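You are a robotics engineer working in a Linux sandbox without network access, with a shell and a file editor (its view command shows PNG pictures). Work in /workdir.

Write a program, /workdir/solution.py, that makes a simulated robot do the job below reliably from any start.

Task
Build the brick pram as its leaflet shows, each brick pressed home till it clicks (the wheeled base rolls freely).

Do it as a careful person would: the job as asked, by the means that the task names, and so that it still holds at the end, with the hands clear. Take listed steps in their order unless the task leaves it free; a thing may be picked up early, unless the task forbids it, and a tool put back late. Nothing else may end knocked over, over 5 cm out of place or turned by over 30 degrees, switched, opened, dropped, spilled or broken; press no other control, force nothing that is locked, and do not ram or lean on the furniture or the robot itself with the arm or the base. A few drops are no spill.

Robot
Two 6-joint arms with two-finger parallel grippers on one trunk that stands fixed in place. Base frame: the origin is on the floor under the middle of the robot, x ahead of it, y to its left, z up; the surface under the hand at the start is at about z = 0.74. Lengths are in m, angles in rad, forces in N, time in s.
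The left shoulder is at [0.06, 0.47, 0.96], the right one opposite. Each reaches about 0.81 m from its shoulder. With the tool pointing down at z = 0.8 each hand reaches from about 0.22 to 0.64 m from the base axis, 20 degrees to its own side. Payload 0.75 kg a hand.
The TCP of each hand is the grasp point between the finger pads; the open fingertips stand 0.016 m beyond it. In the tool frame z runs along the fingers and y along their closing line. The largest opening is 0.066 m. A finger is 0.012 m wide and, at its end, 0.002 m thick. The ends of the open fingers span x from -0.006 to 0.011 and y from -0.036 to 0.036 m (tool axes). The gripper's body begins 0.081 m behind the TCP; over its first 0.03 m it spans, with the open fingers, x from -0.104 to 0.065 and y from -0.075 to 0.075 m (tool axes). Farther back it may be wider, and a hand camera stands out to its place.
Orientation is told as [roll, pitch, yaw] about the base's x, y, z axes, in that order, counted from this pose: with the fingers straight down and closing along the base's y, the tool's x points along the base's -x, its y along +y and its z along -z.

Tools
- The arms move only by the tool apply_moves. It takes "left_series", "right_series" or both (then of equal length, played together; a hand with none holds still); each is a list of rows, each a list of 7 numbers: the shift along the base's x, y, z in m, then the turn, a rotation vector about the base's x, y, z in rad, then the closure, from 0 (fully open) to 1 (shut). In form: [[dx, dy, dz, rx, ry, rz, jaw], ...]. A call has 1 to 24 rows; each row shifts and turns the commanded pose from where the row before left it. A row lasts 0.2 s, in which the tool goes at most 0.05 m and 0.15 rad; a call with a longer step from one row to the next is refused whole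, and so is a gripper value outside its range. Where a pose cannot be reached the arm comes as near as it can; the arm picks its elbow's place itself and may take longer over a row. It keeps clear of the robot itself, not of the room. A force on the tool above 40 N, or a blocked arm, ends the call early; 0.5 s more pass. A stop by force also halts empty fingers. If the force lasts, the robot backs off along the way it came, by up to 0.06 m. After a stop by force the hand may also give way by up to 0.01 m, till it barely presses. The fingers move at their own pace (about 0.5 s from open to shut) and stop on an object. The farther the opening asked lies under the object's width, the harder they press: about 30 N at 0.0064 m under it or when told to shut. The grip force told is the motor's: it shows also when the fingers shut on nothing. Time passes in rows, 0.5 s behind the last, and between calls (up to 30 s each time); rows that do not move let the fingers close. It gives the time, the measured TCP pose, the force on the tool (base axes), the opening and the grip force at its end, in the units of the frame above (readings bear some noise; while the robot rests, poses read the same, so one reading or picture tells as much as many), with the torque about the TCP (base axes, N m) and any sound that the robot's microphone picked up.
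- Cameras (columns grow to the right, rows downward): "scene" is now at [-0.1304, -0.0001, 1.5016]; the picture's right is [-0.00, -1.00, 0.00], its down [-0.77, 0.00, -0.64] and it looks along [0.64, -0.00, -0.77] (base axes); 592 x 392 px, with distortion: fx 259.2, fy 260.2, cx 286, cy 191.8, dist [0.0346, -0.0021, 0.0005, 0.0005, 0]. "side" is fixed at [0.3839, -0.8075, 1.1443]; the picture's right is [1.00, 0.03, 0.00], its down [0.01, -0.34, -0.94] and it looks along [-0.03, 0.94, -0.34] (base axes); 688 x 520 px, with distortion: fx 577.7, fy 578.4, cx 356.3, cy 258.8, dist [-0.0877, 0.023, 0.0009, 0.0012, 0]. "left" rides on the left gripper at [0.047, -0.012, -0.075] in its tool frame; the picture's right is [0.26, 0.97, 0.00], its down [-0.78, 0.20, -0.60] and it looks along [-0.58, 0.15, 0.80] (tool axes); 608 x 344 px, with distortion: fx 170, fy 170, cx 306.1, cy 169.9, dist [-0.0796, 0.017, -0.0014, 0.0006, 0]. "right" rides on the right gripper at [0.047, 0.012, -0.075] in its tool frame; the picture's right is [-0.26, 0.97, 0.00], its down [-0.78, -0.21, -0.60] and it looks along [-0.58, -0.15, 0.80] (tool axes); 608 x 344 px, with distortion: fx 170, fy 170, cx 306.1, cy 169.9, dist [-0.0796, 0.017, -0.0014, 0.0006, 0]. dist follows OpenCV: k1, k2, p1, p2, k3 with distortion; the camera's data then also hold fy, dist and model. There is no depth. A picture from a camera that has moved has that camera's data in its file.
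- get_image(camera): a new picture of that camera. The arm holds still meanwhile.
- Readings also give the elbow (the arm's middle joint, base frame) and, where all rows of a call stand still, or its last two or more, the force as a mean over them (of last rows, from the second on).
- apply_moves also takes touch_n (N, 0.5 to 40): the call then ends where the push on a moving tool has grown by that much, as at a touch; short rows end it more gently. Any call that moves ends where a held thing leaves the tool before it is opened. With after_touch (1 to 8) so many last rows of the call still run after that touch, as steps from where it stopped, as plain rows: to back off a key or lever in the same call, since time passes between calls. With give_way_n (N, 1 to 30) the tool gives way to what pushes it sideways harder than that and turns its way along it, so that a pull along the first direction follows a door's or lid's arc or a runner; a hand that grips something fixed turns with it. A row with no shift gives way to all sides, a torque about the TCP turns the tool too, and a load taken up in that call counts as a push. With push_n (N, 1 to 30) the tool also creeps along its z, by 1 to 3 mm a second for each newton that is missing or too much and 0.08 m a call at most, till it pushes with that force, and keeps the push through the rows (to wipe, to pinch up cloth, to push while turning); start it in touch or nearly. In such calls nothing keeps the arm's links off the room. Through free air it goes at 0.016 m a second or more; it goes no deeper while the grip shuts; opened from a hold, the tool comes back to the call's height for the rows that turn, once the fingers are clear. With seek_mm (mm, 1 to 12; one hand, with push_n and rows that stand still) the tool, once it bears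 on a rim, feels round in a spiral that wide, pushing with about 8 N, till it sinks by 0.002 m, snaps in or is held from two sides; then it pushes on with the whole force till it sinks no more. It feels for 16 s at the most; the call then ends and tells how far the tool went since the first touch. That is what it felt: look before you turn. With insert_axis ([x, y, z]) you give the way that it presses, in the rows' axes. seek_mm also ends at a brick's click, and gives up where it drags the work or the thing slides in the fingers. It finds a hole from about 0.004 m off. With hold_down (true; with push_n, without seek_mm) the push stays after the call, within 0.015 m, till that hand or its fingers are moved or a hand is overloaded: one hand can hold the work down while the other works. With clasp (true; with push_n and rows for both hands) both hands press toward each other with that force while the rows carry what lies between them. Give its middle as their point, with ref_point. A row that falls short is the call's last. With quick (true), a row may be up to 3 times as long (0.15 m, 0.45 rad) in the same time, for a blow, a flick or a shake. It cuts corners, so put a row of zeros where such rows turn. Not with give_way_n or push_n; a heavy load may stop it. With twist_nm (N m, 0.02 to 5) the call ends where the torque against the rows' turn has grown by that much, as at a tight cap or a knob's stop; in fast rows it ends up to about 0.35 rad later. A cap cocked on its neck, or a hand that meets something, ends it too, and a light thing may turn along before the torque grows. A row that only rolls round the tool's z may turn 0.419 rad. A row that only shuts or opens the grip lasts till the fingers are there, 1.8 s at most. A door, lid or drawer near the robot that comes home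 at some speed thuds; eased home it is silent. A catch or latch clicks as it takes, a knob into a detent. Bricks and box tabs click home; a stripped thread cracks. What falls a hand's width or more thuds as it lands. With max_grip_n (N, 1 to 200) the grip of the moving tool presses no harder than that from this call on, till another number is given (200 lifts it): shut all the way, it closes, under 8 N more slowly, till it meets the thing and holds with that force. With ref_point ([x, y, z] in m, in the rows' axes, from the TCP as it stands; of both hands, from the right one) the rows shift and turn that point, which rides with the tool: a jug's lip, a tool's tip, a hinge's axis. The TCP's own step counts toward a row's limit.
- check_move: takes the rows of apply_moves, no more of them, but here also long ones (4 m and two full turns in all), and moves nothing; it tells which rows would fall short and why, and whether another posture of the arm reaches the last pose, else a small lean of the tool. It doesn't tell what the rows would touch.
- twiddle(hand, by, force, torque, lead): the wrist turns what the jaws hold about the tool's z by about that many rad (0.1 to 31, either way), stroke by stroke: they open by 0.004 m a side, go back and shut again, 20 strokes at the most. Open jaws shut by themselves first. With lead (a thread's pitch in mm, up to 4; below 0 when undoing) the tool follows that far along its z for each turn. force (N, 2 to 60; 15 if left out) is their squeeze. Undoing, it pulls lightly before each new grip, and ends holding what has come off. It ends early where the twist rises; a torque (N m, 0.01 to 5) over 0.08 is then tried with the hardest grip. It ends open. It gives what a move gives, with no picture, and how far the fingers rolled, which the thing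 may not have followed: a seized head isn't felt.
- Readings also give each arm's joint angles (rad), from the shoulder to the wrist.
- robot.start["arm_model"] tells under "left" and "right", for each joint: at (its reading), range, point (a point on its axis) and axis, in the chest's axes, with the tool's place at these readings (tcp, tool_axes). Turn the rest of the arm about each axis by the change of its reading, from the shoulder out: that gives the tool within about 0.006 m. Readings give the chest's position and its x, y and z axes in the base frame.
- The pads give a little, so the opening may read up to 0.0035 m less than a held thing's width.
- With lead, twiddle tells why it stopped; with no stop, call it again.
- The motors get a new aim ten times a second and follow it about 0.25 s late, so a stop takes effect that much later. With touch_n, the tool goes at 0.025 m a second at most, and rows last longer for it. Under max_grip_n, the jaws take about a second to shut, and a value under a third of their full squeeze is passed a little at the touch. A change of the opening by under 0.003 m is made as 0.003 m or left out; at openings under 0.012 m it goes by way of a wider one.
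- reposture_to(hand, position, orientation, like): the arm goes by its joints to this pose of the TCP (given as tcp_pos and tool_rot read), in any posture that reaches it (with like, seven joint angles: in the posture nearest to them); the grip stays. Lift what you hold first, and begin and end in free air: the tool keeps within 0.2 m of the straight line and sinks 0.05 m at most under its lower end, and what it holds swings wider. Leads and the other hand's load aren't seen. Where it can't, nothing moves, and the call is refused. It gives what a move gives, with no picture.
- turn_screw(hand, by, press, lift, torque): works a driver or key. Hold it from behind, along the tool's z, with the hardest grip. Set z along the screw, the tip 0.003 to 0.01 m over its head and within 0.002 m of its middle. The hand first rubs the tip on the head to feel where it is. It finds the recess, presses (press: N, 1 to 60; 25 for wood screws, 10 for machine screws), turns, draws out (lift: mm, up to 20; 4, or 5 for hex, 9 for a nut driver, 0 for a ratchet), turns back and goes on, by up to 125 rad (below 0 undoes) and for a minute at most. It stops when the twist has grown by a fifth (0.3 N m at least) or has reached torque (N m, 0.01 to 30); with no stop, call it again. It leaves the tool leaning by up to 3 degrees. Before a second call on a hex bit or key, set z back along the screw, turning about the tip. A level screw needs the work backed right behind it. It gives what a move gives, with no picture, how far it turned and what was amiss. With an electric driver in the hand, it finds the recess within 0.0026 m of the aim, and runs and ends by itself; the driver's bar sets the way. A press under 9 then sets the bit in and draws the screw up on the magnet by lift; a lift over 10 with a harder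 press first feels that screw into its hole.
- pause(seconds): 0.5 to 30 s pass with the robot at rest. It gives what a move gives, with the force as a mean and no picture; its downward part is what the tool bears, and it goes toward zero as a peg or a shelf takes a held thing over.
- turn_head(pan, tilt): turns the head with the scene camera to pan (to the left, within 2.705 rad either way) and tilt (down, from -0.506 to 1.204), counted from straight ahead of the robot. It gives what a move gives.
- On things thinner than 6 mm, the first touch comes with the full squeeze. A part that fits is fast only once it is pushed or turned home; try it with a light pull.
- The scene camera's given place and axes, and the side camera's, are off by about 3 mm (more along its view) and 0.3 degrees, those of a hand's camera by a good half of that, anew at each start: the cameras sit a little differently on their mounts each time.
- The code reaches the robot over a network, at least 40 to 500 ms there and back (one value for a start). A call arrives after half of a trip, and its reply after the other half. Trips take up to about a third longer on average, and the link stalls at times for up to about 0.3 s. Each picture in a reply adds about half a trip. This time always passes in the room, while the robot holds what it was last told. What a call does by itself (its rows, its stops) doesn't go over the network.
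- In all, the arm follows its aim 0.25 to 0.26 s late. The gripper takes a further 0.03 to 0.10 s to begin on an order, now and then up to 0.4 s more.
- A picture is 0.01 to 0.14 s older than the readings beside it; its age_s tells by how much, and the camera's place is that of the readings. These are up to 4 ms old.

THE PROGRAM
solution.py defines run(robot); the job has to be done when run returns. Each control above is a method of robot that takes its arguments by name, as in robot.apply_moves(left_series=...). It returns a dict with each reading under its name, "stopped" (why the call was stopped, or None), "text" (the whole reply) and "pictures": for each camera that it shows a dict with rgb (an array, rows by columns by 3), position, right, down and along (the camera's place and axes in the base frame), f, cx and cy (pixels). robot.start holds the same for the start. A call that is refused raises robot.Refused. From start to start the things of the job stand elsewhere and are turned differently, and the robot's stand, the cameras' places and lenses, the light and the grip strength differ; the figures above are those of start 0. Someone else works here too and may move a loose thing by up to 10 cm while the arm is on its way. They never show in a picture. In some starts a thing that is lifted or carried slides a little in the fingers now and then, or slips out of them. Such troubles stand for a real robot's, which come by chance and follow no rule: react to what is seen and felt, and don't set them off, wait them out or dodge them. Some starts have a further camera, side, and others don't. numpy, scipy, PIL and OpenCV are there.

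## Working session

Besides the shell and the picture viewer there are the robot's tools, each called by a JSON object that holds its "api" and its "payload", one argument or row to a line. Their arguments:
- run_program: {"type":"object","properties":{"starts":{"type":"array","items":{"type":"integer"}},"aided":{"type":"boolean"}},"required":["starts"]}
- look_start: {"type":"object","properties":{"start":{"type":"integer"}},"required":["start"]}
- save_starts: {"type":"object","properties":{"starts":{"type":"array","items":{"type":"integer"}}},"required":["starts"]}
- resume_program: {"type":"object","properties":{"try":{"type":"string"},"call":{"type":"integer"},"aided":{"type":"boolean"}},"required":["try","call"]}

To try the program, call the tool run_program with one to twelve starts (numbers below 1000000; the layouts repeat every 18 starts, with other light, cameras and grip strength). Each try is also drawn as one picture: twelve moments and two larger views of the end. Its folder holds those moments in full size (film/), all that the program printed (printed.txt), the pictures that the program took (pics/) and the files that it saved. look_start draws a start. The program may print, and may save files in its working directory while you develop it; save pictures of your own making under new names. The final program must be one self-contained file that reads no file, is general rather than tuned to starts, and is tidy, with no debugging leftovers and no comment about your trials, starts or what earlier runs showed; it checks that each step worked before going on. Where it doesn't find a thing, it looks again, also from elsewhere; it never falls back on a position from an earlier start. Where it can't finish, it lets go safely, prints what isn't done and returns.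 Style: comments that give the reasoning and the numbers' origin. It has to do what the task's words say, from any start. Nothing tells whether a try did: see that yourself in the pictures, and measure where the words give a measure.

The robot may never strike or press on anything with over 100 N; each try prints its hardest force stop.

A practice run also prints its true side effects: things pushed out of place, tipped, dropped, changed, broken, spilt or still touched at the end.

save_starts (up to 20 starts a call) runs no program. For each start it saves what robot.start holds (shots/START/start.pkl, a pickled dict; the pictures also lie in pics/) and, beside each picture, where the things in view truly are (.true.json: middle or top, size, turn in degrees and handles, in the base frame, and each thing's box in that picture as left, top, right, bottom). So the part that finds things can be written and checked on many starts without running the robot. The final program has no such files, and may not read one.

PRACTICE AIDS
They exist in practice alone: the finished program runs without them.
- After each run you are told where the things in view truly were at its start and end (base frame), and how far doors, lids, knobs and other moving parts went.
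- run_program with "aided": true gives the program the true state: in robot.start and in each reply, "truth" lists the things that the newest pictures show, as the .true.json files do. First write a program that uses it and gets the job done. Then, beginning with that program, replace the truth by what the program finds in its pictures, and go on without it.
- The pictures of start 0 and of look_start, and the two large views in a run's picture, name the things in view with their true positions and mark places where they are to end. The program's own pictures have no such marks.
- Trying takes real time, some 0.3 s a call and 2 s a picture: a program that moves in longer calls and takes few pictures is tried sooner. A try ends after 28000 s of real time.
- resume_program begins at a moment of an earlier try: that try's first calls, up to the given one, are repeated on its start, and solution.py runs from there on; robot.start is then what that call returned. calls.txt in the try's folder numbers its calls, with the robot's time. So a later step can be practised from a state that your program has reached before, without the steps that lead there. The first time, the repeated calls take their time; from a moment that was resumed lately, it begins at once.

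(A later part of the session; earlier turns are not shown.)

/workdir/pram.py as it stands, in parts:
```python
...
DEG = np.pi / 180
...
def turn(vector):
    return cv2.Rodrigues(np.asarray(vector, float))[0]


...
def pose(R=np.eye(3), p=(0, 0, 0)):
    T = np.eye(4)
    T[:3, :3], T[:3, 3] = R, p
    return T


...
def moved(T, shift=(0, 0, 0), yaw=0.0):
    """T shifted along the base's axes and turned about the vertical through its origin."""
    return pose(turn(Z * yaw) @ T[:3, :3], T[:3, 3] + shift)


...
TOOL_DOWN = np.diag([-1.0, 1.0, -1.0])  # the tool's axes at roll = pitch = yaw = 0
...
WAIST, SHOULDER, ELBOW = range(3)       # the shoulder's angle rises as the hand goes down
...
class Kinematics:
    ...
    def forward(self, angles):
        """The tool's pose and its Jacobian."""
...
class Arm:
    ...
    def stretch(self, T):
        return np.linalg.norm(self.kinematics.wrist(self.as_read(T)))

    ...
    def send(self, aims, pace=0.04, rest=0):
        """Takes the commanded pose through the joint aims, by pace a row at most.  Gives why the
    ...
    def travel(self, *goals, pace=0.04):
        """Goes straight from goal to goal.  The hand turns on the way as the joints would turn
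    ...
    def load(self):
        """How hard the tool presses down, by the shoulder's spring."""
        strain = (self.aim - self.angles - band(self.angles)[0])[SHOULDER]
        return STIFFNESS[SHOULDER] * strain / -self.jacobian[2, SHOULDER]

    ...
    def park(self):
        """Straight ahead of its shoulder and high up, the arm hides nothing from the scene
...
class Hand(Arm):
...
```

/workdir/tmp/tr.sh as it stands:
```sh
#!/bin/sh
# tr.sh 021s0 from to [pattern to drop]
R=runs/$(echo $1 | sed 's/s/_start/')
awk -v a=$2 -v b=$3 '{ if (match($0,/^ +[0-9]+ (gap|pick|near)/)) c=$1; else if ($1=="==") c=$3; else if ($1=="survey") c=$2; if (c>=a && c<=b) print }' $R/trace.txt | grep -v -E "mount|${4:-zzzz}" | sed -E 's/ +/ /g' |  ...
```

View /workdir/tmp/a.png

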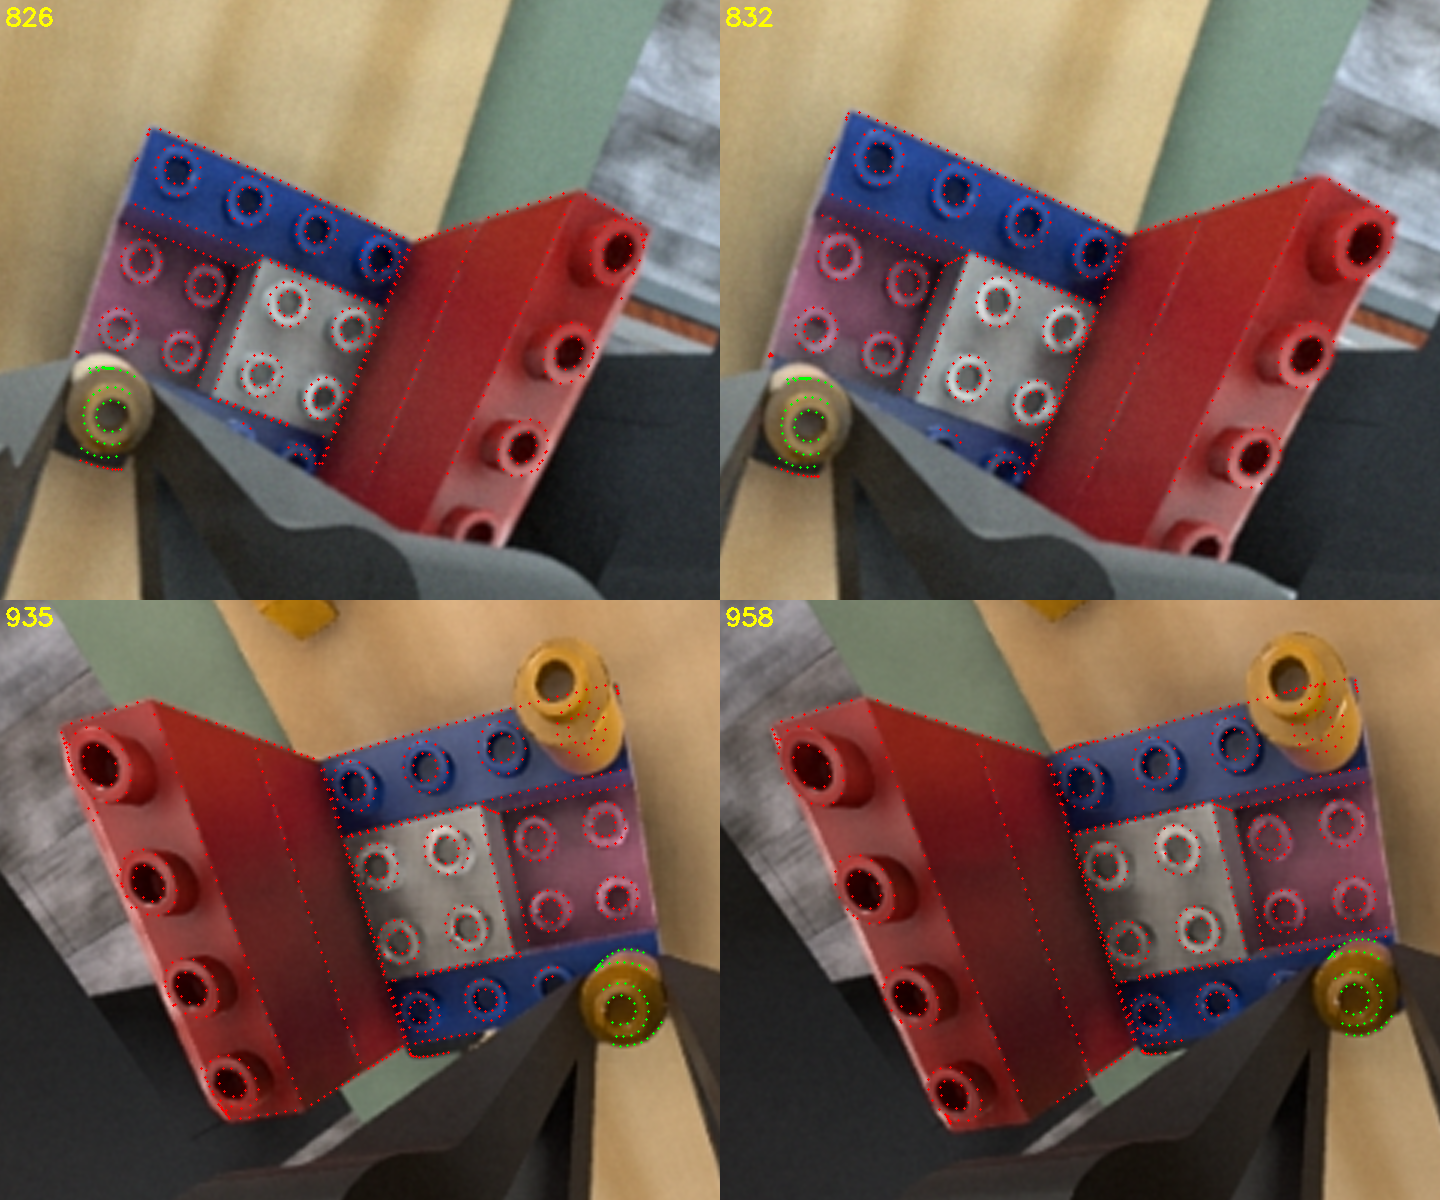

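```bash
cd /workdir && rm -f tmp/a.png; cat tmp/show.py | head -20; python tmp/show.py 028s1:858 028s1:860 028s0:1574 028s0:1576; sh tmp/tr.sh 028s0 1570 1600 "step|urge|line_up" | sed 's/load//; s/held//; ' | cut -c1-150; sh tmp/tr.sh 028s1 856 860 "step|urge|line_up"
```

```text
"""show.py RUN:call RUN:call ... -> sheet of raw pictures"""
import sys; sys.path.insert(0,'/workdir/tmp')
from ov import *
ims=[]
for a in sys.argv[1:]:
    r,c=a.split(':'); run=glob.glob('runs/%s'%r.replace('s','_start'))[0]; m=PICS(run); c=min(m,key=lambda k:abs(k-int(c)))
    im=cv2.resize(cv2.imread(m[c]),(760,430)); cv2.putText(im,'%s:%d'%(r,c),(5,20),0,0.6,(0,255,255),2); ims.append(im)
if len(ims)%2: ims.append(ims[0]*0)
cv2.imwrite('tmp/a.png',np.vstack([np.hstack(ims[i:i+2]) for i in range(0,len(ims),2)]))
 1574 gap 0.61 0.57 4.23 0.05 -3.36 -0.45  2.6  0.21 -4.01 -0.87 -4.78 -1.00 -0.11 tip 0.1 3.5 sup 0.96 0.65
 survey 1583 3/3 worst 6mm 3deg pram -3 3 1deg
== call 1583 real 3773s: left wheeled base -> [40. 24. 38.4] tilt 28 camside [-0.1 -0.9] stretch 532
 1585 near entry 0.0 level True lean [ 2.878 -1.34 -0.06 ] bias [-8.742 0.583 -5.655]
 1586 find_brick None
 survey 1590 3/3 worst 6mm 3deg pram -3 3 1deg
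== call 1590 real 3786s: left yellow round -> [40. 24. 38.4] tilt 28 camside [-0.1 -0.9] stretch 531
 1591 near entry 12.6 level True lean [ 3.004 -1.461 -0.058] bias [-6.612 2.633 -6.051]
 survey 1599 3/3 worst 6mm 3deg pram -3 3 1deg
== call 1599 real 3833s: left wheeled base -> None tilt 20 camside [0.9 0. ] stretch 506
 856 gap -0.69 2.02 1.17 0.56 -0.26 9.97 load 7.6 held -0.17 0.70 2.17 1.68 0.53 0.01 tip 0.2 0.6 sup 0.92 0.71
 push 12 read 14.1 drift -0.3 -0.1 -0.4
 858 gap -0.56 1.83 0.89 0.57 -1.53 9.97 load 11.6 held -0.14 0.58 1.94 1.78 0.55 0.01 tip 0.3 2.1 sup 0.95 0.76
 push 16 read 17.8 drift -3.0 -0.1 -4.5
 860 gap 0.28 0.93 2.10 0.19 -19.49 10.11 load 12.5 held 0.05 0.04 1.70 2.59 0.85 0.01 tip 1.6 21.1 sup 0.66 0.69
 press -> False
```

View /workdir/tmp/a.png

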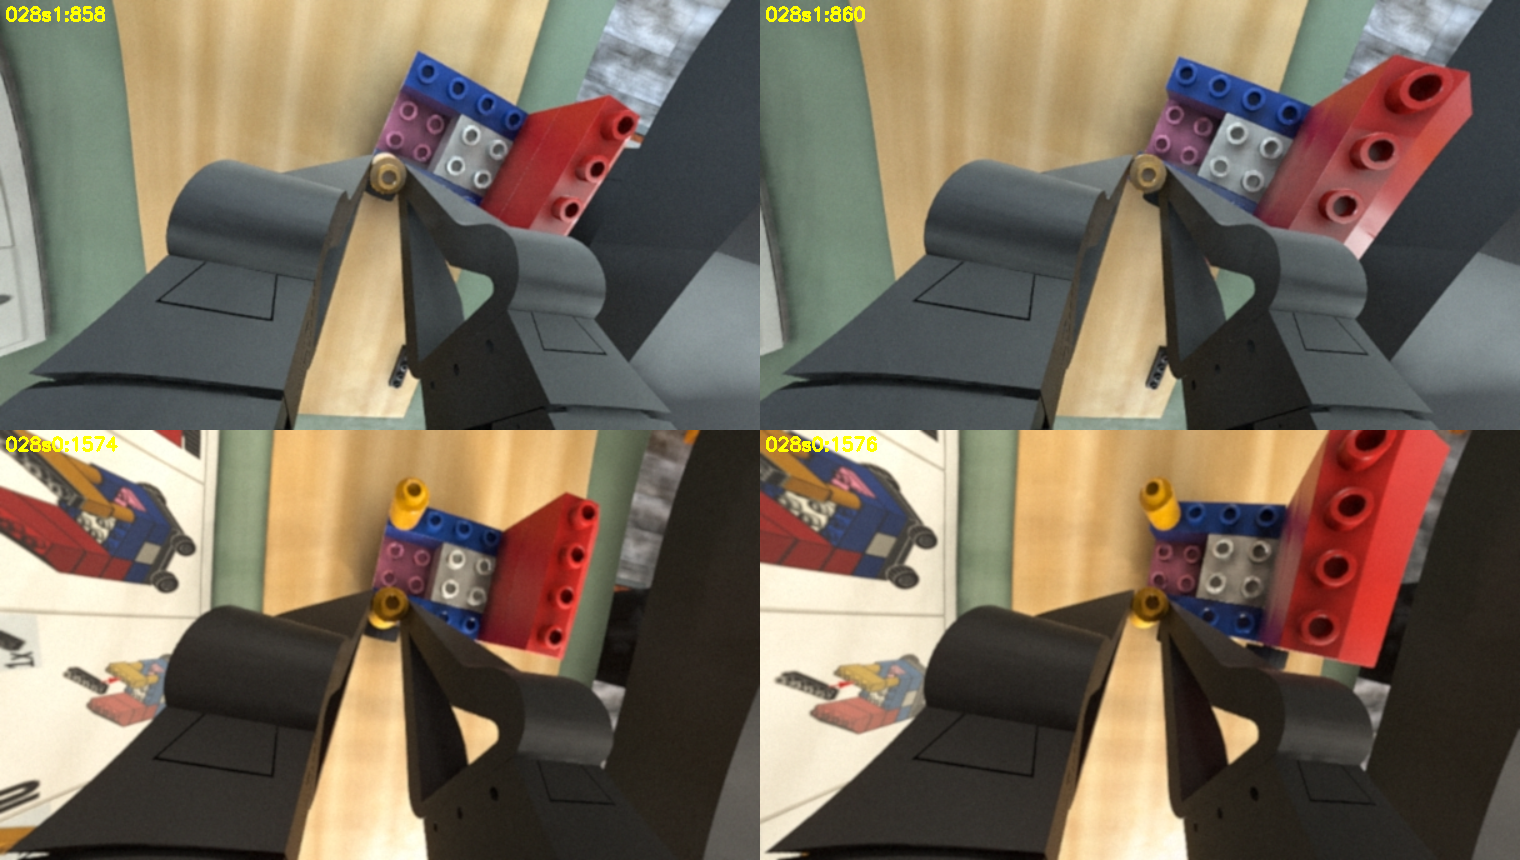

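```bash
cd /workdir && python - <<'EOF'
import pickle,numpy as np
np.set_printoptions(precision=1,suppress=True,linewidth=200)
LOG=pickle.load(open('runs/028_start0/log.pkl','rb'))[0]
for k,e in LOG:
    if k=='look' and 1566<=e['call']<=1577:
        t={x['name']:x for x in e['truth']}
        print(e['call'],e['read'][:3,3]*1e3,(e['aim']-e['angles'])*1e3,[ (np.array(x['centre'])*1e3).tolist() for x in e['truth'] if any(n in x['name'] for n in('base','round','slope'))])
print(e['truth'][0] if k=='look' else [e for k,e in LOG if k=='look'][-1]['truth'][0])
EOF
sh tmp/tr.sh 028s0 1562 1576 | sed 's/load//; s/held//; ' | cut -c1-150; grep -E "^157[3-6] " runs/028_start0/calls.txt | cut -c1-250
```

```text
1566 [458.6  23.6 855.1] [ -0.7  -6.3 -18.8  -4.9   4.5   3.3] [[411.0, -9.0, 767.0], [380.0, -6.0, 851.0], [455.0, 14.0, 841.0], [449.0, -37.0, 831.0]]
1568 [458.9  23.3 855.4] [ -0.9  -6.6 -17.3  -6.2   4.8   4.9] [[411.0, -9.0, 767.0], [380.0, -6.0, 851.0], [455.0, 14.0, 841.0], [449.0, -37.0, 831.0]]
1574 [461.9  22.7 850.5] [ 2.3  0.2  1.4 -7.9  0.8  6.5] [[411.0, -9.0, 769.0], [385.0, -6.0, 854.0], [458.0, 13.0, 836.0], [453.0, -37.0, 831.0]]
1576 [458.6  22.8 844.2] [ 1.5 -7.  -3.1 -1.6  1.5  2.8] [[388.0, -7.0, 783.0], [401.0, -8.0, 871.0], [454.0, 14.0, 827.0], [452.0, -36.0, 819.0]]
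{'name': 'dark grey wheeled base', 'centre': [0.402, -0.008, 0.767], 'size': [0.096, 0.09, 0.036], 'yaw': -5.0, 'tilt': 0, 'foot_top_z': [0.749, 0.785]}
 1562 gap 2.18 1.10 9.41 0.22 -0.57 -0.58  -19.7  0.22 -3.96 -0.92 -4.76 -1.10 -0.11 tip -0.0 0.0 sup 0.92 0.66
 step . 1.7/ -0.8 2.7/ 7.7 3.2/ 2.0 . 8.1/ 8.7
 1564 gap -0.20 1.82 6.87 0.45 0.45 -0.18  0.2  0.26 -4.00 -0.89 -4.70 -1.06 -0.11 tip -0.0 -0.0 sup 0.97 0.67
 step . . -5.3/ -3.4 -2.4/ 1.6 . -5.9/ -8.0
 1566 gap 0.86 1.01 8.33 0.04 -0.10 -0.39  -0.2  0.23 -3.98 -0.87 -4.80 -1.04 -0.11 tip 0.0 0.0 sup 0.97 0.67
 step . . . -4.3/ -0.3 . 2.0/ 0.4
 1568 gap 1.13 0.83 8.31 0.04 -0.05 -0.60  -0.3  0.24 -4.00 -0.84 -4.77 -1.00 -0.11 tip -0.0 -0.0 sup 0.95 0.68
 line_up -> True
 sink 6.2
 urge 1 4.0
 urge 1 4.0
 urge 1 4.0
 urge 1 4.0
 1574 gap 0.61 0.57 4.23 0.05 -3.36 -0.45  2.6  0.21 -4.01 -0.87 -4.78 -1.00 -0.11 tip 0.1 3.5 sup 0.96 0.65
 urge 0 4.0
>> Setback at the yellow round of step 8: it is not where it was.
1573 2128.3 s apply_moves
1574 2128.7 s get_image
1575 2130.6 s apply_moves
1576 2131.0 s get_image
```

```bash
cd /workdir && cat > tmp/tband.py <<'EOF'
import sys; sys.path.insert(0,'tmp')
from ov import *
np.set_printoptions(precision=1,suppress=True,linewidth=200)
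st=pickle.load(open('shots/0/start.pkl','rb')); K={s:Kinematics(st,s) for s in('left','right')}
rows=[]
for run in sorted(sum([glob.glob('runs/%s*'%a) for a in sys.argv[1:]],[])):
    LOG=pickle.load(open(run+'/log.pkl','rb'))[0]
    regs={e['call'] for k,e in LOG if k=='reg'}
    L=[e for k,e in LOG if k=='look']
    for a,b in zip(L,L[1:]):
        if b['call']-a['call']==2 and a['side']==b['side'] and b['call'] in regs and a['call'] in regs:
            T,J=K[b['side']].forward(b['angles'])
            # levers: tcp, point 0.1 behind, wrist
            lev=[]
            for back in (0.1,):
                arm=-back*T[:3,2]; lev.append(-(J[:3]+np.cross(J[3:].T,arm).T)[2])
            rows.append((run[-1]+b['side'][0],b['angles']-a['angles'],b['aim']-b['angles'],lev[0],b['angles'],b['aim']-a['aim']))
print(len(rows))
for j in range(6):
    for sg in (1,-1):
        R=[r for r in rows if r[1][j]*sg>0.0012 and r[5][j]*sg>0.0005]
        y=np.array([r[2][j] for r in R])*1e3; x=np.array([r[3][j] for r in R]); sz=np.array([abs(r[1][j]) for r in R])*1e3
        A=np.c_[np.ones(len(x)),x]; c=np.linalg.lstsq(A,y,rcond=None)[0]; res=y-A@c
        g={k:np.mean([e for e,r in zip(res,R) if r[0]==k]) for k in sorted({r[0] for r in R})}
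        res2=res-np.array([g[r[0]] for r in R])
        print(j,sg,'n',len(R),'mean %.1f sd %.1f | %.1f %+.1f*lever(%.2f..%.2f) sd %.1f'%(y.mean(),y.std(),*c,x.min(),x.max(),res.std()),'per arm',np.array(list(g.values())),'sd %.1f'%res2.std(),'small/large %.1f %.1f'%(res2[sz<4].mean(),res2[sz>10].mean()))
EOF
python tmp/tband.py 028
```

```text
800
0 1 n 100 mean 3.3 sd 2.0 | 3.3 +0.0*lever(-0.00..-0.00) sd 2.0 per arm [ 0.1 -0.1 -0.5 -0.4 -1.3  0.8] sd 1.8 small/large 0.7 -0.2
0 -1 n 116 mean -3.0 sd 1.7 | -3.0 +0.0*lever(-0.00..-0.00) sd 1.7 per arm [ 0.2 -0.5 -0.   0.1 -0.5  0.4] sd 1.6 small/large -0.2 -0.1
1 1 n 315 mean -3.1 sd 4.6 | 9.8 -27.9*lever(0.20..0.58) sd 3.7 per arm [ 0.6  0.5 -1.2 -0.8 -1.4  0.7] sd 3.6 small/large 1.3 -0.3
1 -1 n 90 mean -48.0 sd 6.6 | -15.2 -65.5*lever(0.27..0.58) sd 3.0 per arm [ 2.3 -1.6  0.9 -1.7  2.1 -1. ] sd 2.5 small/large -0.6 -0.0
2 1 n 207 mean 2.9 sd 5.3 | 5.9 -11.3*lever(0.07..0.32) sd 5.2 per arm [-3.2  0.9  1.3  0.5  0.4  0.9] sd 5.0 small/large 1.7 -0.6
2 -1 n 186 mean -14.2 sd 5.4 | -14.5 +1.2*lever(0.13..0.32) sd 5.4 per arm [-2.1  0.3  2.1  1.2  2.3 -0.5] sd 5.3 small/large -1.5 0.6
3 1 n 241 mean 3.3 sd 4.2 | 2.5 -91.8*lever(-0.05..0.04) sd 3.6 per arm [-0.4 -0.9  1.5  0.2 -0.2  0.6] sd 3.5 small/large 1.6 -0.3
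3 -1 n 242 mean -4.0 sd 5.7 | -3.7 -69.2*lever(-0.05..0.05) sd 5.4 per arm [-0.4 -0.8 -0.8  2.1 -0.7  1. ] sd 5.3 small/large 0.1 -0.9
4 1 n 105 mean 4.8 sd 4.6 | 5.0 -25.4*lever(-0.04..0.04) sd 4.6 per arm [ 2.6 -3.  -2.8 -0.8  0.   0.4] sd 4.1 small/large 1.2 -0.6
4 -1 n 241 mean -5.3 sd 4.8 | -5.1 -25.9*lever(-0.06..0.04) sd 4.8 per arm [ 2.5 -1.5 -0.9  0.1 -0.1  0. ] sd 4.6 small/large -1.7 0.2
5 1 n 282 mean 4.0 sd 5.8 | 3.1 +178823.4*lever(0.00..0.00) sd 5.7 per arm [ 0.7  1.1 -0.3 -2.9  0.  -0.6] sd 5.6 small/large 0.1 0.6
5 -1 n 251 mean -2.7 sd 4.6 | -2.7 -4517.8*lever(0.00..0.00) sd 4.6 per arm [ 0.3  1.4 -1.1 -1.1 -0.4 -0.4] sd 4.5 small/large -1.3 0.6
```

```bash
cd /workdir && cat > tmp/tband2.py <<'EOF'
import sys; sys.path.insert(0,'tmp')
from ov import *
np.set_printoptions(precision=0,suppress=True,linewidth=200)
run=sys.argv[1]; lo,hi=int(sys.argv[2]),int(sys.argv[3])
LOG=pickle.load(open(run+'/log.pkl','rb'))[0]
L=[e for k,e in LOG if k=='look' and lo<=e['call']<=hi]
for a,b in zip(L,L[1:]):
    if a['side']!=b['side']: continue
    d=(b['angles']-a['angles'])*1e3; da=(b['aim']-a['aim'])*1e3; lag=(b['aim']-b['angles'])*1e3
    print(b['call'],' | '.join('%5.0f%s%4.0f'%(np.clip(x,-999,999),'*' if abs(y)>1e-3 else ' ',l) for x,y,l in zip(d,da,lag)))
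EOF
python tmp/tband2.py runs/028_start0 444 520
```

```text
450    -0*  10 |    64*  -5 |    29*   4 |  -153* -27 |  -107*  -3 |   140*  31
453     7*  -1 |    65*   2 |    15*   4 |  -304* -44 |   -62* -10 |   310*  49
455   -13*   0 |     2    0 |    13*   3 |   -57* -28 |   -32*  -6 |    42*  33
458    -5*   1 |  -140* -30 |   -11* -11 |   441*   1 |   120*   5 |  -458*   4
460   740*   6 |   499*   1 |  -999* -20 |   123*  -3 |   707*   2 |   292*   6
462    -1*  -1 |    -1* -49 |    14*   5 |     5*  -2 |   -15*  -9 |    34*   8
464     6*   2 |    35*  -5 |    21*  -8 |   -39*  -0 |   -47*  -4 |    44*  -1
466    -1*  -3 |     0   -5 |    -0* -22 |     5*   4 |    -7    3 |    -9*  -7
468    -1   -2 |     3*  -4 |    -3* -18 |   -20*  -5 |    -0    3 |    24*   8
470    -1   -2 |     1   -5 |    -1  -17 |    10*   1 |    -6*   0 |    -7*  -9
472    -0   -1 |     5*  -7 |   -13* -14 |     0    1 |    17*   5 |     9*   3
474     0   -1 |     0   -7 |    -1  -12 |    -0*   4 |     1    3 |   -13* -10
476     0   -2 |    -1* -47 |     9*  -1 |     6   -1 |    -6*  -3 |    -0*   7
478     0   -2 |    -3* -45 |     4   -5 |   -11*  -0 |    -1*  -5 |     9   -3
480    -0   -2 |    -2  -43 |    -2* -17 |    11*  -2 |    -6    1 |   -13*  -4
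482    -0   -1 |    -1  -42 |    -1  -17 |     0* -11 |     3*   7 |     2*  11
484     0   -1 |     1*  -4 |    -1  -16 |    -8*  -2 |     1    6 |    13*   1
486     0   -1 |     2   -6 |    -2  -14 |     0*   2 |     2    4 |    -5* -11
488    -0   -1 |     1   -6 |    -0  -13 |    -0*   3 |    -0    5 |     0* -11
490     0   -1 |     0   -6 |     0  -13 |     0*   4 |     0    5 |     0* -11
492     0   -1 |     1   -7 |    -0  -13 |    -0*   5 |     0    5 |     0* -11
494     0   -2 |     0   -7 |     0  -13 |    -0*   6 |    -1*   9 |    -1* -11
496     0   -2 |    -2* -47 |     7*  -1 |     8   -1 |    -3*  -7 |   -11    1
498    -1   -1 |    -2  -45 |    -6* -13 |    -5*  -4 |    -5   -2 |    14*   5
500     1   -2 |     3*  -5 |    -2  -11 |    -6    2 |    12*   6 |    11   -6
502    -1   -1 |     1   -6 |    -1  -11 |    11*   1 |    -5*  -2 |   -22*  -3
504    -0   -0 |     1   -7 |    -1  -10 |    -0*  -5 |     2*   8 |     4*   6
506     0   -0 |     3*   2 |     0  -10 |    -9    4 |    -1    9 |    11   -5
508     4*   5 |     1    1 |    -2   -9 |    -1    5 |     3    5 |     1   -6
510     3*   6 |     3   -2 |    -5   -4 |    -1    5 |     5    0 |     1   -7
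515     1*  -1 |    -7* -47 |     2*  -7 |     1*  -1 |    -0*   1 |     1*  -1
517    -0   -0 |    -0  -46 |     6*   1 |     1   -2 |    -1    2 |     1   -2
519    -0   -0 |     1*   5 |     9   -8 |    -2   -0 |    -3    5 |    -1   -1
```

```bash
cd /workdir && cat > solution.py <<'EOF'
import sys; sys.path.insert(0,'/workdir')
from pram import *
import pickle
def run(robot):
    h=Hand(robot,'left'); h.park()
    T=pose(turn(Z*np.pi)@TOOL_DOWN@turn(Y*20*DEG),(0.38,0.0,0.90))
    if h.stretch(T)>0.58: T=pose(turn(Z*np.pi)@TOOL_DOWN@turn(-Y*20*DEG),(0.38,0.0,0.90))
    h.travel(moved(T,Z*0.02),T)
    rnd=np.random.default_rng(1); out=[]
    e1=np.eye(6)[SHOULDER]
    h.send([h.aim-0.012*e1])
    for k in range(60):
        d=np.zeros(6); 
        js=[[3,5],[3,4,5],[5],[2],[0],[4]][k%6]
        d[js]=rnd.uniform(-1,1,len(js))*0.018
        if k%6==0: d[5]=-d[3]*1.3
        q0=h.angles; l0=h.aim-h.angles
        h.send([h.aim+d],pace=0.012); q1=h.angles
        h.send([h.aim],rest=2); q2=h.angles
        a=h.aim.copy(); h.send([a-0.012*e1,a],pace=0.012); q3=h.angles
        h.send([a-0.012*e1,a]*3,pace=0.012); q4=h.angles
        out.append((d,l0,q0,q1,q2,q3,q4,a))
    pickle.dump(out,open('exp.pkl','wb'))
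EOF
```

```text
(no output)
```

{"api": "run_program", "payload": {
  "starts": [0]
}}

```text
start 0: the program ran to its end; ended at 380 s after 245 calls; force stops 0; side effects: none; picture: runs/029_start0/film.png
truly, at the start (base frame, m): dark grey wheeled base middle [0.416, 0.023, 0.767], turned 2.0 degrees; blue two-by-four brick middle [0.403, -0.299, 0.761], turned 98.0 degrees; white two-by-four brick middle [0.327, 0.243, 0.761], turned 92.0 degrees; blue two-by-four brick middle [0.391, 0.215, 0.761], turned 94.0 degrees; white two-by-two brick middle [0.389, 0.363, 0.761], turned 95.0 degrees; pink two-by-two building plate middle [0.394, 0.296, 0.754], turned 87.0 degrees; blue one-by-four brick middle [0.423, -0.217, 0.761], turned 138.0 degrees; blue one-by-four brick middle [0.279, -0.152, 0.761], turned 92.0 degrees; red two-by-four brick middle [0.406, -0.145, 0.761], turned 93.0 degrees; red two-by-four brick middle [0.326, 0.342, 0.761], turned 93.0 degrees; red two-by-four sloped brick middle [0.338, -0.15, 0.761], turned 3.0 degrees; yellow round brick middle [0.269, 0.369, 0.761], turned -90.0 degrees; yellow round brick middle [0.276, -0.222, 0.761], turned 115.0 degrees; yellow one-by-four brick middle [0.27, 0.192, 0.761], turned 92.0 degrees; black one-by-four building plate middle [0.269, 0.293, 0.754], turned -90.0 degrees; toy wheel middle [0.381, 0.063, 0.763], turned to 0.0 degrees (shut 0.0, open 360.0)
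truly, at the end (base frame, m): dark grey wheeled base middle [0.416, 0.023, 0.767], turned 2.0 degrees; blue two-by-four brick middle [0.403, -0.299, 0.761], turned 98.0 degrees; white two-by-four brick middle [0.327, 0.243, 0.761], turned 92.0 degrees; blue two-by-four brick middle [0.391, 0.215, 0.761], turned 94.0 degrees; white two-by-two brick middle [0.389, 0.363, 0.761], turned 95.0 degrees; pink two-by-two building plate middle [0.394, 0.296, 0.754], turned 87.0 degrees; blue one-by-four brick middle [0.423, -0.217, 0.761], turned 138.0 degrees; blue one-by-four brick middle [0.279, -0.152, 0.761], turned 92.0 degrees; red two-by-four brick middle [0.406, -0.145, 0.761], turned 93.0 degrees; red two-by-four brick middle [0.326, 0.342, 0.761], turned 93.0 degrees; red two-by-four sloped brick middle [0.338, -0.15, 0.761], turned 3.0 degrees; yellow round brick middle [0.269, 0.369, 0.761], turned -90.0 degrees; yellow round brick middle [0.276, -0.222, 0.761], turned 115.0 degrees; yellow one-by-four brick middle [0.27, 0.192, 0.761], turned 92.0 degrees; black one-by-four building plate middle [0.269, 0.293, 0.754], turned -90.0 degrees; toy wheel middle [0.381, 0.063, 0.763], turned to 0.0 degrees (shut 0.0, open 360.0)
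truly, parts that move: toy wheel turns from 0 (shut) to 360 (open) degrees: 0 at the start, 0 to 0 on the way, 0 at the end
```

```bash
cd /workdir && python - <<'EOF'
import pickle,numpy as np
out=pickle.load(open('runs/029_start0/exp.pkl','rb'))
print(out[0][2].round(2))
f=lambda v:' '.join('%3.0f'%(x*1e3) if abs(x)>0.0007 else '  .' for x in v)
print('cmd | moved | rest | wiggle | wiggle3 | lag end')
for d,l0,q0,q1,q2,q3,q4,a in out[:36]:
    print(f(d),'|',f(q1-q0),'|',f((q2-q1)[2:]),'|',f((q3-q2)[2:]),'|',f((q4-q3)[2:]),'|',f(a-q4))
EOF
```

```text
[ 1.03  0.56  1.21 -0.31  1.25 -1.75]
cmd | moved | rest | wiggle | wiggle3 | lag end
  .   .   .   .   .   . |   .  -1   2   .  -3   2 |  -1   .   .   . |  -1   .   5   . |  -6   .  -2  -2 |  58 127 -128 -23 -43 -219
  .   .   . -13  16  -7 |   .   .   .  -8   8  -6 |  -2   .  10  -2 |   .  -3  -3   3 |   .   .   .  -5 |  57 127 -126 -24 -41 -216
  .   .   .   .   .  -3 |   .   .   1   .  -2   . |   .   .   .   . |   1   .   .   1 |   .  -2   1   . |  56 127 -128 -22 -41 -221
  .   .  12   .   .   . |   .   .   .   .   2   2 |   7  -2  -2   . |   .   .   3   . |   .   6   2  -2 |  47 127 -122 -26 -46 -221
 -3   .   .   .   .   . |   .   .   .   .   .  -2 |   1   .  -1   . |   5  -3  -7   . |   .   1   5   . |  43 127 -128 -25 -43 -219
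  .   .   .   .   2   . |   .   .  -1   .   .   . |  -1   .   .   . |  -1  -3  -2   4 |  -2   5   2 -10 |  44 126 -124 -27 -42 -212
  .   .   . -17   .  22 |   .   .   . -12   .  21 |   .  -1   .   . |   .  -4   .   1 |  -4  -1   8   4 |  43 126 -119 -26 -49 -216
  .   .   .   1  -6  10 |   .   1  -2   .  -6   8 |   1   .  -2   . |   1   2  -2   4 |   .   .   .  -7 |  43 125 -120 -26 -46 -212
  .   .   .   .   .  -7 |   .   .   2   .  -4   . |   1   1  -1   . |   3  -3  -2  -1 |  -3   1   3  -3 |  44 125 -124 -25 -42 -214
  .   .  -2   .   .   . |   .   .   .   .   .   . |   .   .   .   . |   .  -2   .   4 |  -3   3   4  -4 |  44 125 -121 -26 -46 -214
-13   .   .   .   .   . |  -6   1   .  -3  -2   . |   1   .  -2   . |   .   2   .  -1 |   2   .  -4   1 |  39 124 -124 -26 -38 -215
  .   .   .   .  -3   . |   .   .   .  -2   2   2 |   .   .   .   . |   .   .  -5   . |  -3   .   3  -3 |  40 124 -121 -25 -41 -213
  .   .   . -11   .  14 |   .   .   1  -6  -1   9 |   1   .  -1   3 |   .  -1   .   4 |   .  -4   1   2 |  41 123 -122 -24 -40 -216
  .   .   .   9  -8   . |   .   .  -2  10   1  -2 |  -1   1   .   . |   2   .  -9   1 |   .   .   3  -2 |  41 123 -120 -25 -43 -215
  .   .   .   .   .  17 |   .   .   .   4   .  11 |   .   .   .   . |   .  -2   .   . |   3   .  -4   1 |  43 123 -123 -28 -38 -210
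  .   .  17   .   .   . |   .   1   9  -3   2   . |   2   .   .   . |   4   1   .   . |   3   1  -3   1 |  42 122 -124 -28 -36 -211
  8   .   .   .   .   . |   5   .   .   .   5   2 |   .   .   .   . |  -1  -3   2   2 |   .   2   .   2 |  42 122 -121 -28 -44 -217
  .   .   .   .   1   . |   .   .   .   1   3   . |  -1   .   .   . |  -1  -3  -1   . |   1   2  -1  -2 |  42 122 -120 -27 -44 -215
  .   .   .  -8   .  10 |   .   .   .  -2   2   . |   .  -4   .   6 |   5   .  -7   . |   5   .  -3   1 |  42 122 -130 -28 -35 -212
  .   .   .  17   . -14 |   .   .   .  13   3  -7 |   2   .  -1  -1 |  -5   .   4   . |  -4   .   1  -2 |  42 122 -123 -24 -41 -215
  .   .   .   .   .   4 |   .   .   2   .  -3   . |   .   .   .   . |   .   1   1   3 |   .   1  -3  -1 |  42 123 -125 -27 -36 -212
  .   .  10   .   .   . |   1   .  14   .   .   . |   1   .   .   . |  -2   .   1   . |  -7   .   5   . |  42 123 -122 -27 -41 -212
  4   .   .   .   .   . |   1   .   .   .   .   3 |   .   .   .   . |   1  -3   .   2 |   1   2   2  -1 |  44 122 -124 -26 -43 -215
  .   .   .   .  15   . |   .   .   1   .   7   . |   .   .   2   . |   1  -2   3   . |   3   .   .   2 |  43 123 -128 -24 -40 -216
  .   .   . -17   .  22 |   .   1  -1  -8   .  14 |   .  -6   .   7 |  -2   .  -1   2 |   .   .   .   . |  43 123 -125 -26 -39 -218
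  .   .   .  -1 -16   5 |   .   .   .   2  -9   2 |   .   1   .   . |   1  -4  -7   2 |   6   3  -2   4 |  43 123 -131 -29 -37 -219
  .   .   .   .   .  13 |   .   .  -1   1   4   5 |  -1   .   .   1 |   .  -2  -3   2 |  -2   .  -1   . |  43 123 -127 -28 -37 -215
  .   .   3   .   .   . |   .   .   .   2   .   . |   .   .   .   . |  -1  -3   5   3 |   5   .  -7  -1 |  43 123 -129 -28 -35 -217
 -9   .   .   .   .   . |  -5   .  -1  -2   3   . |  -1   .   .   . |   .   .  -5  -4 |   1   .   .   1 |  41 123 -129 -26 -33 -214
  .   .   .   .  12   . |   .   .  -1   2  14   . |   .   .   .   . |   1  -2   1   . |  -4   .   4   . |  42 123 -124 -26 -40 -213
  .   .   .   .   .   . |   .   .   .   .   .   . |   .   .   .   . |   .  -1   .   . |   2   3   .   . |  42 123 -126 -28 -40 -214
  .   .   .   9 -13  12 |   .   .   .   7  -7  11 |   1   4  -7   . |   4   .  -5   . |  -4   .   8  -3 |  42 123 -127 -28 -41 -211
  .   .   .   .   .   7 |   .   .   .   .   .   8 |   .   .  -1   . |  -1   .   1   1 |  -1   .  -3  -1 |  42 124 -126 -28 -37 -212
  .   .  10   .   .   . |   .   .   .   .   3   . |   1   .   .   . |   4  -3   3   2 |   7   2  -7   1 |  42 124 -127 -27 -37 -215
-11   .   .   .   .   . |  -8   .   .  -2   .  -1 |   .   .   .   . |  -4   3   5  -5 |   1   .  -8   . |  41 124 -124 -28 -34 -209
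  .   .   .   .  11   . |  -1   .   4   .  10   . |   .   .   .   . |  -4  -1   7   2 |   3  -2  -3   1 |  42 124 -127 -25 -38 -213
```

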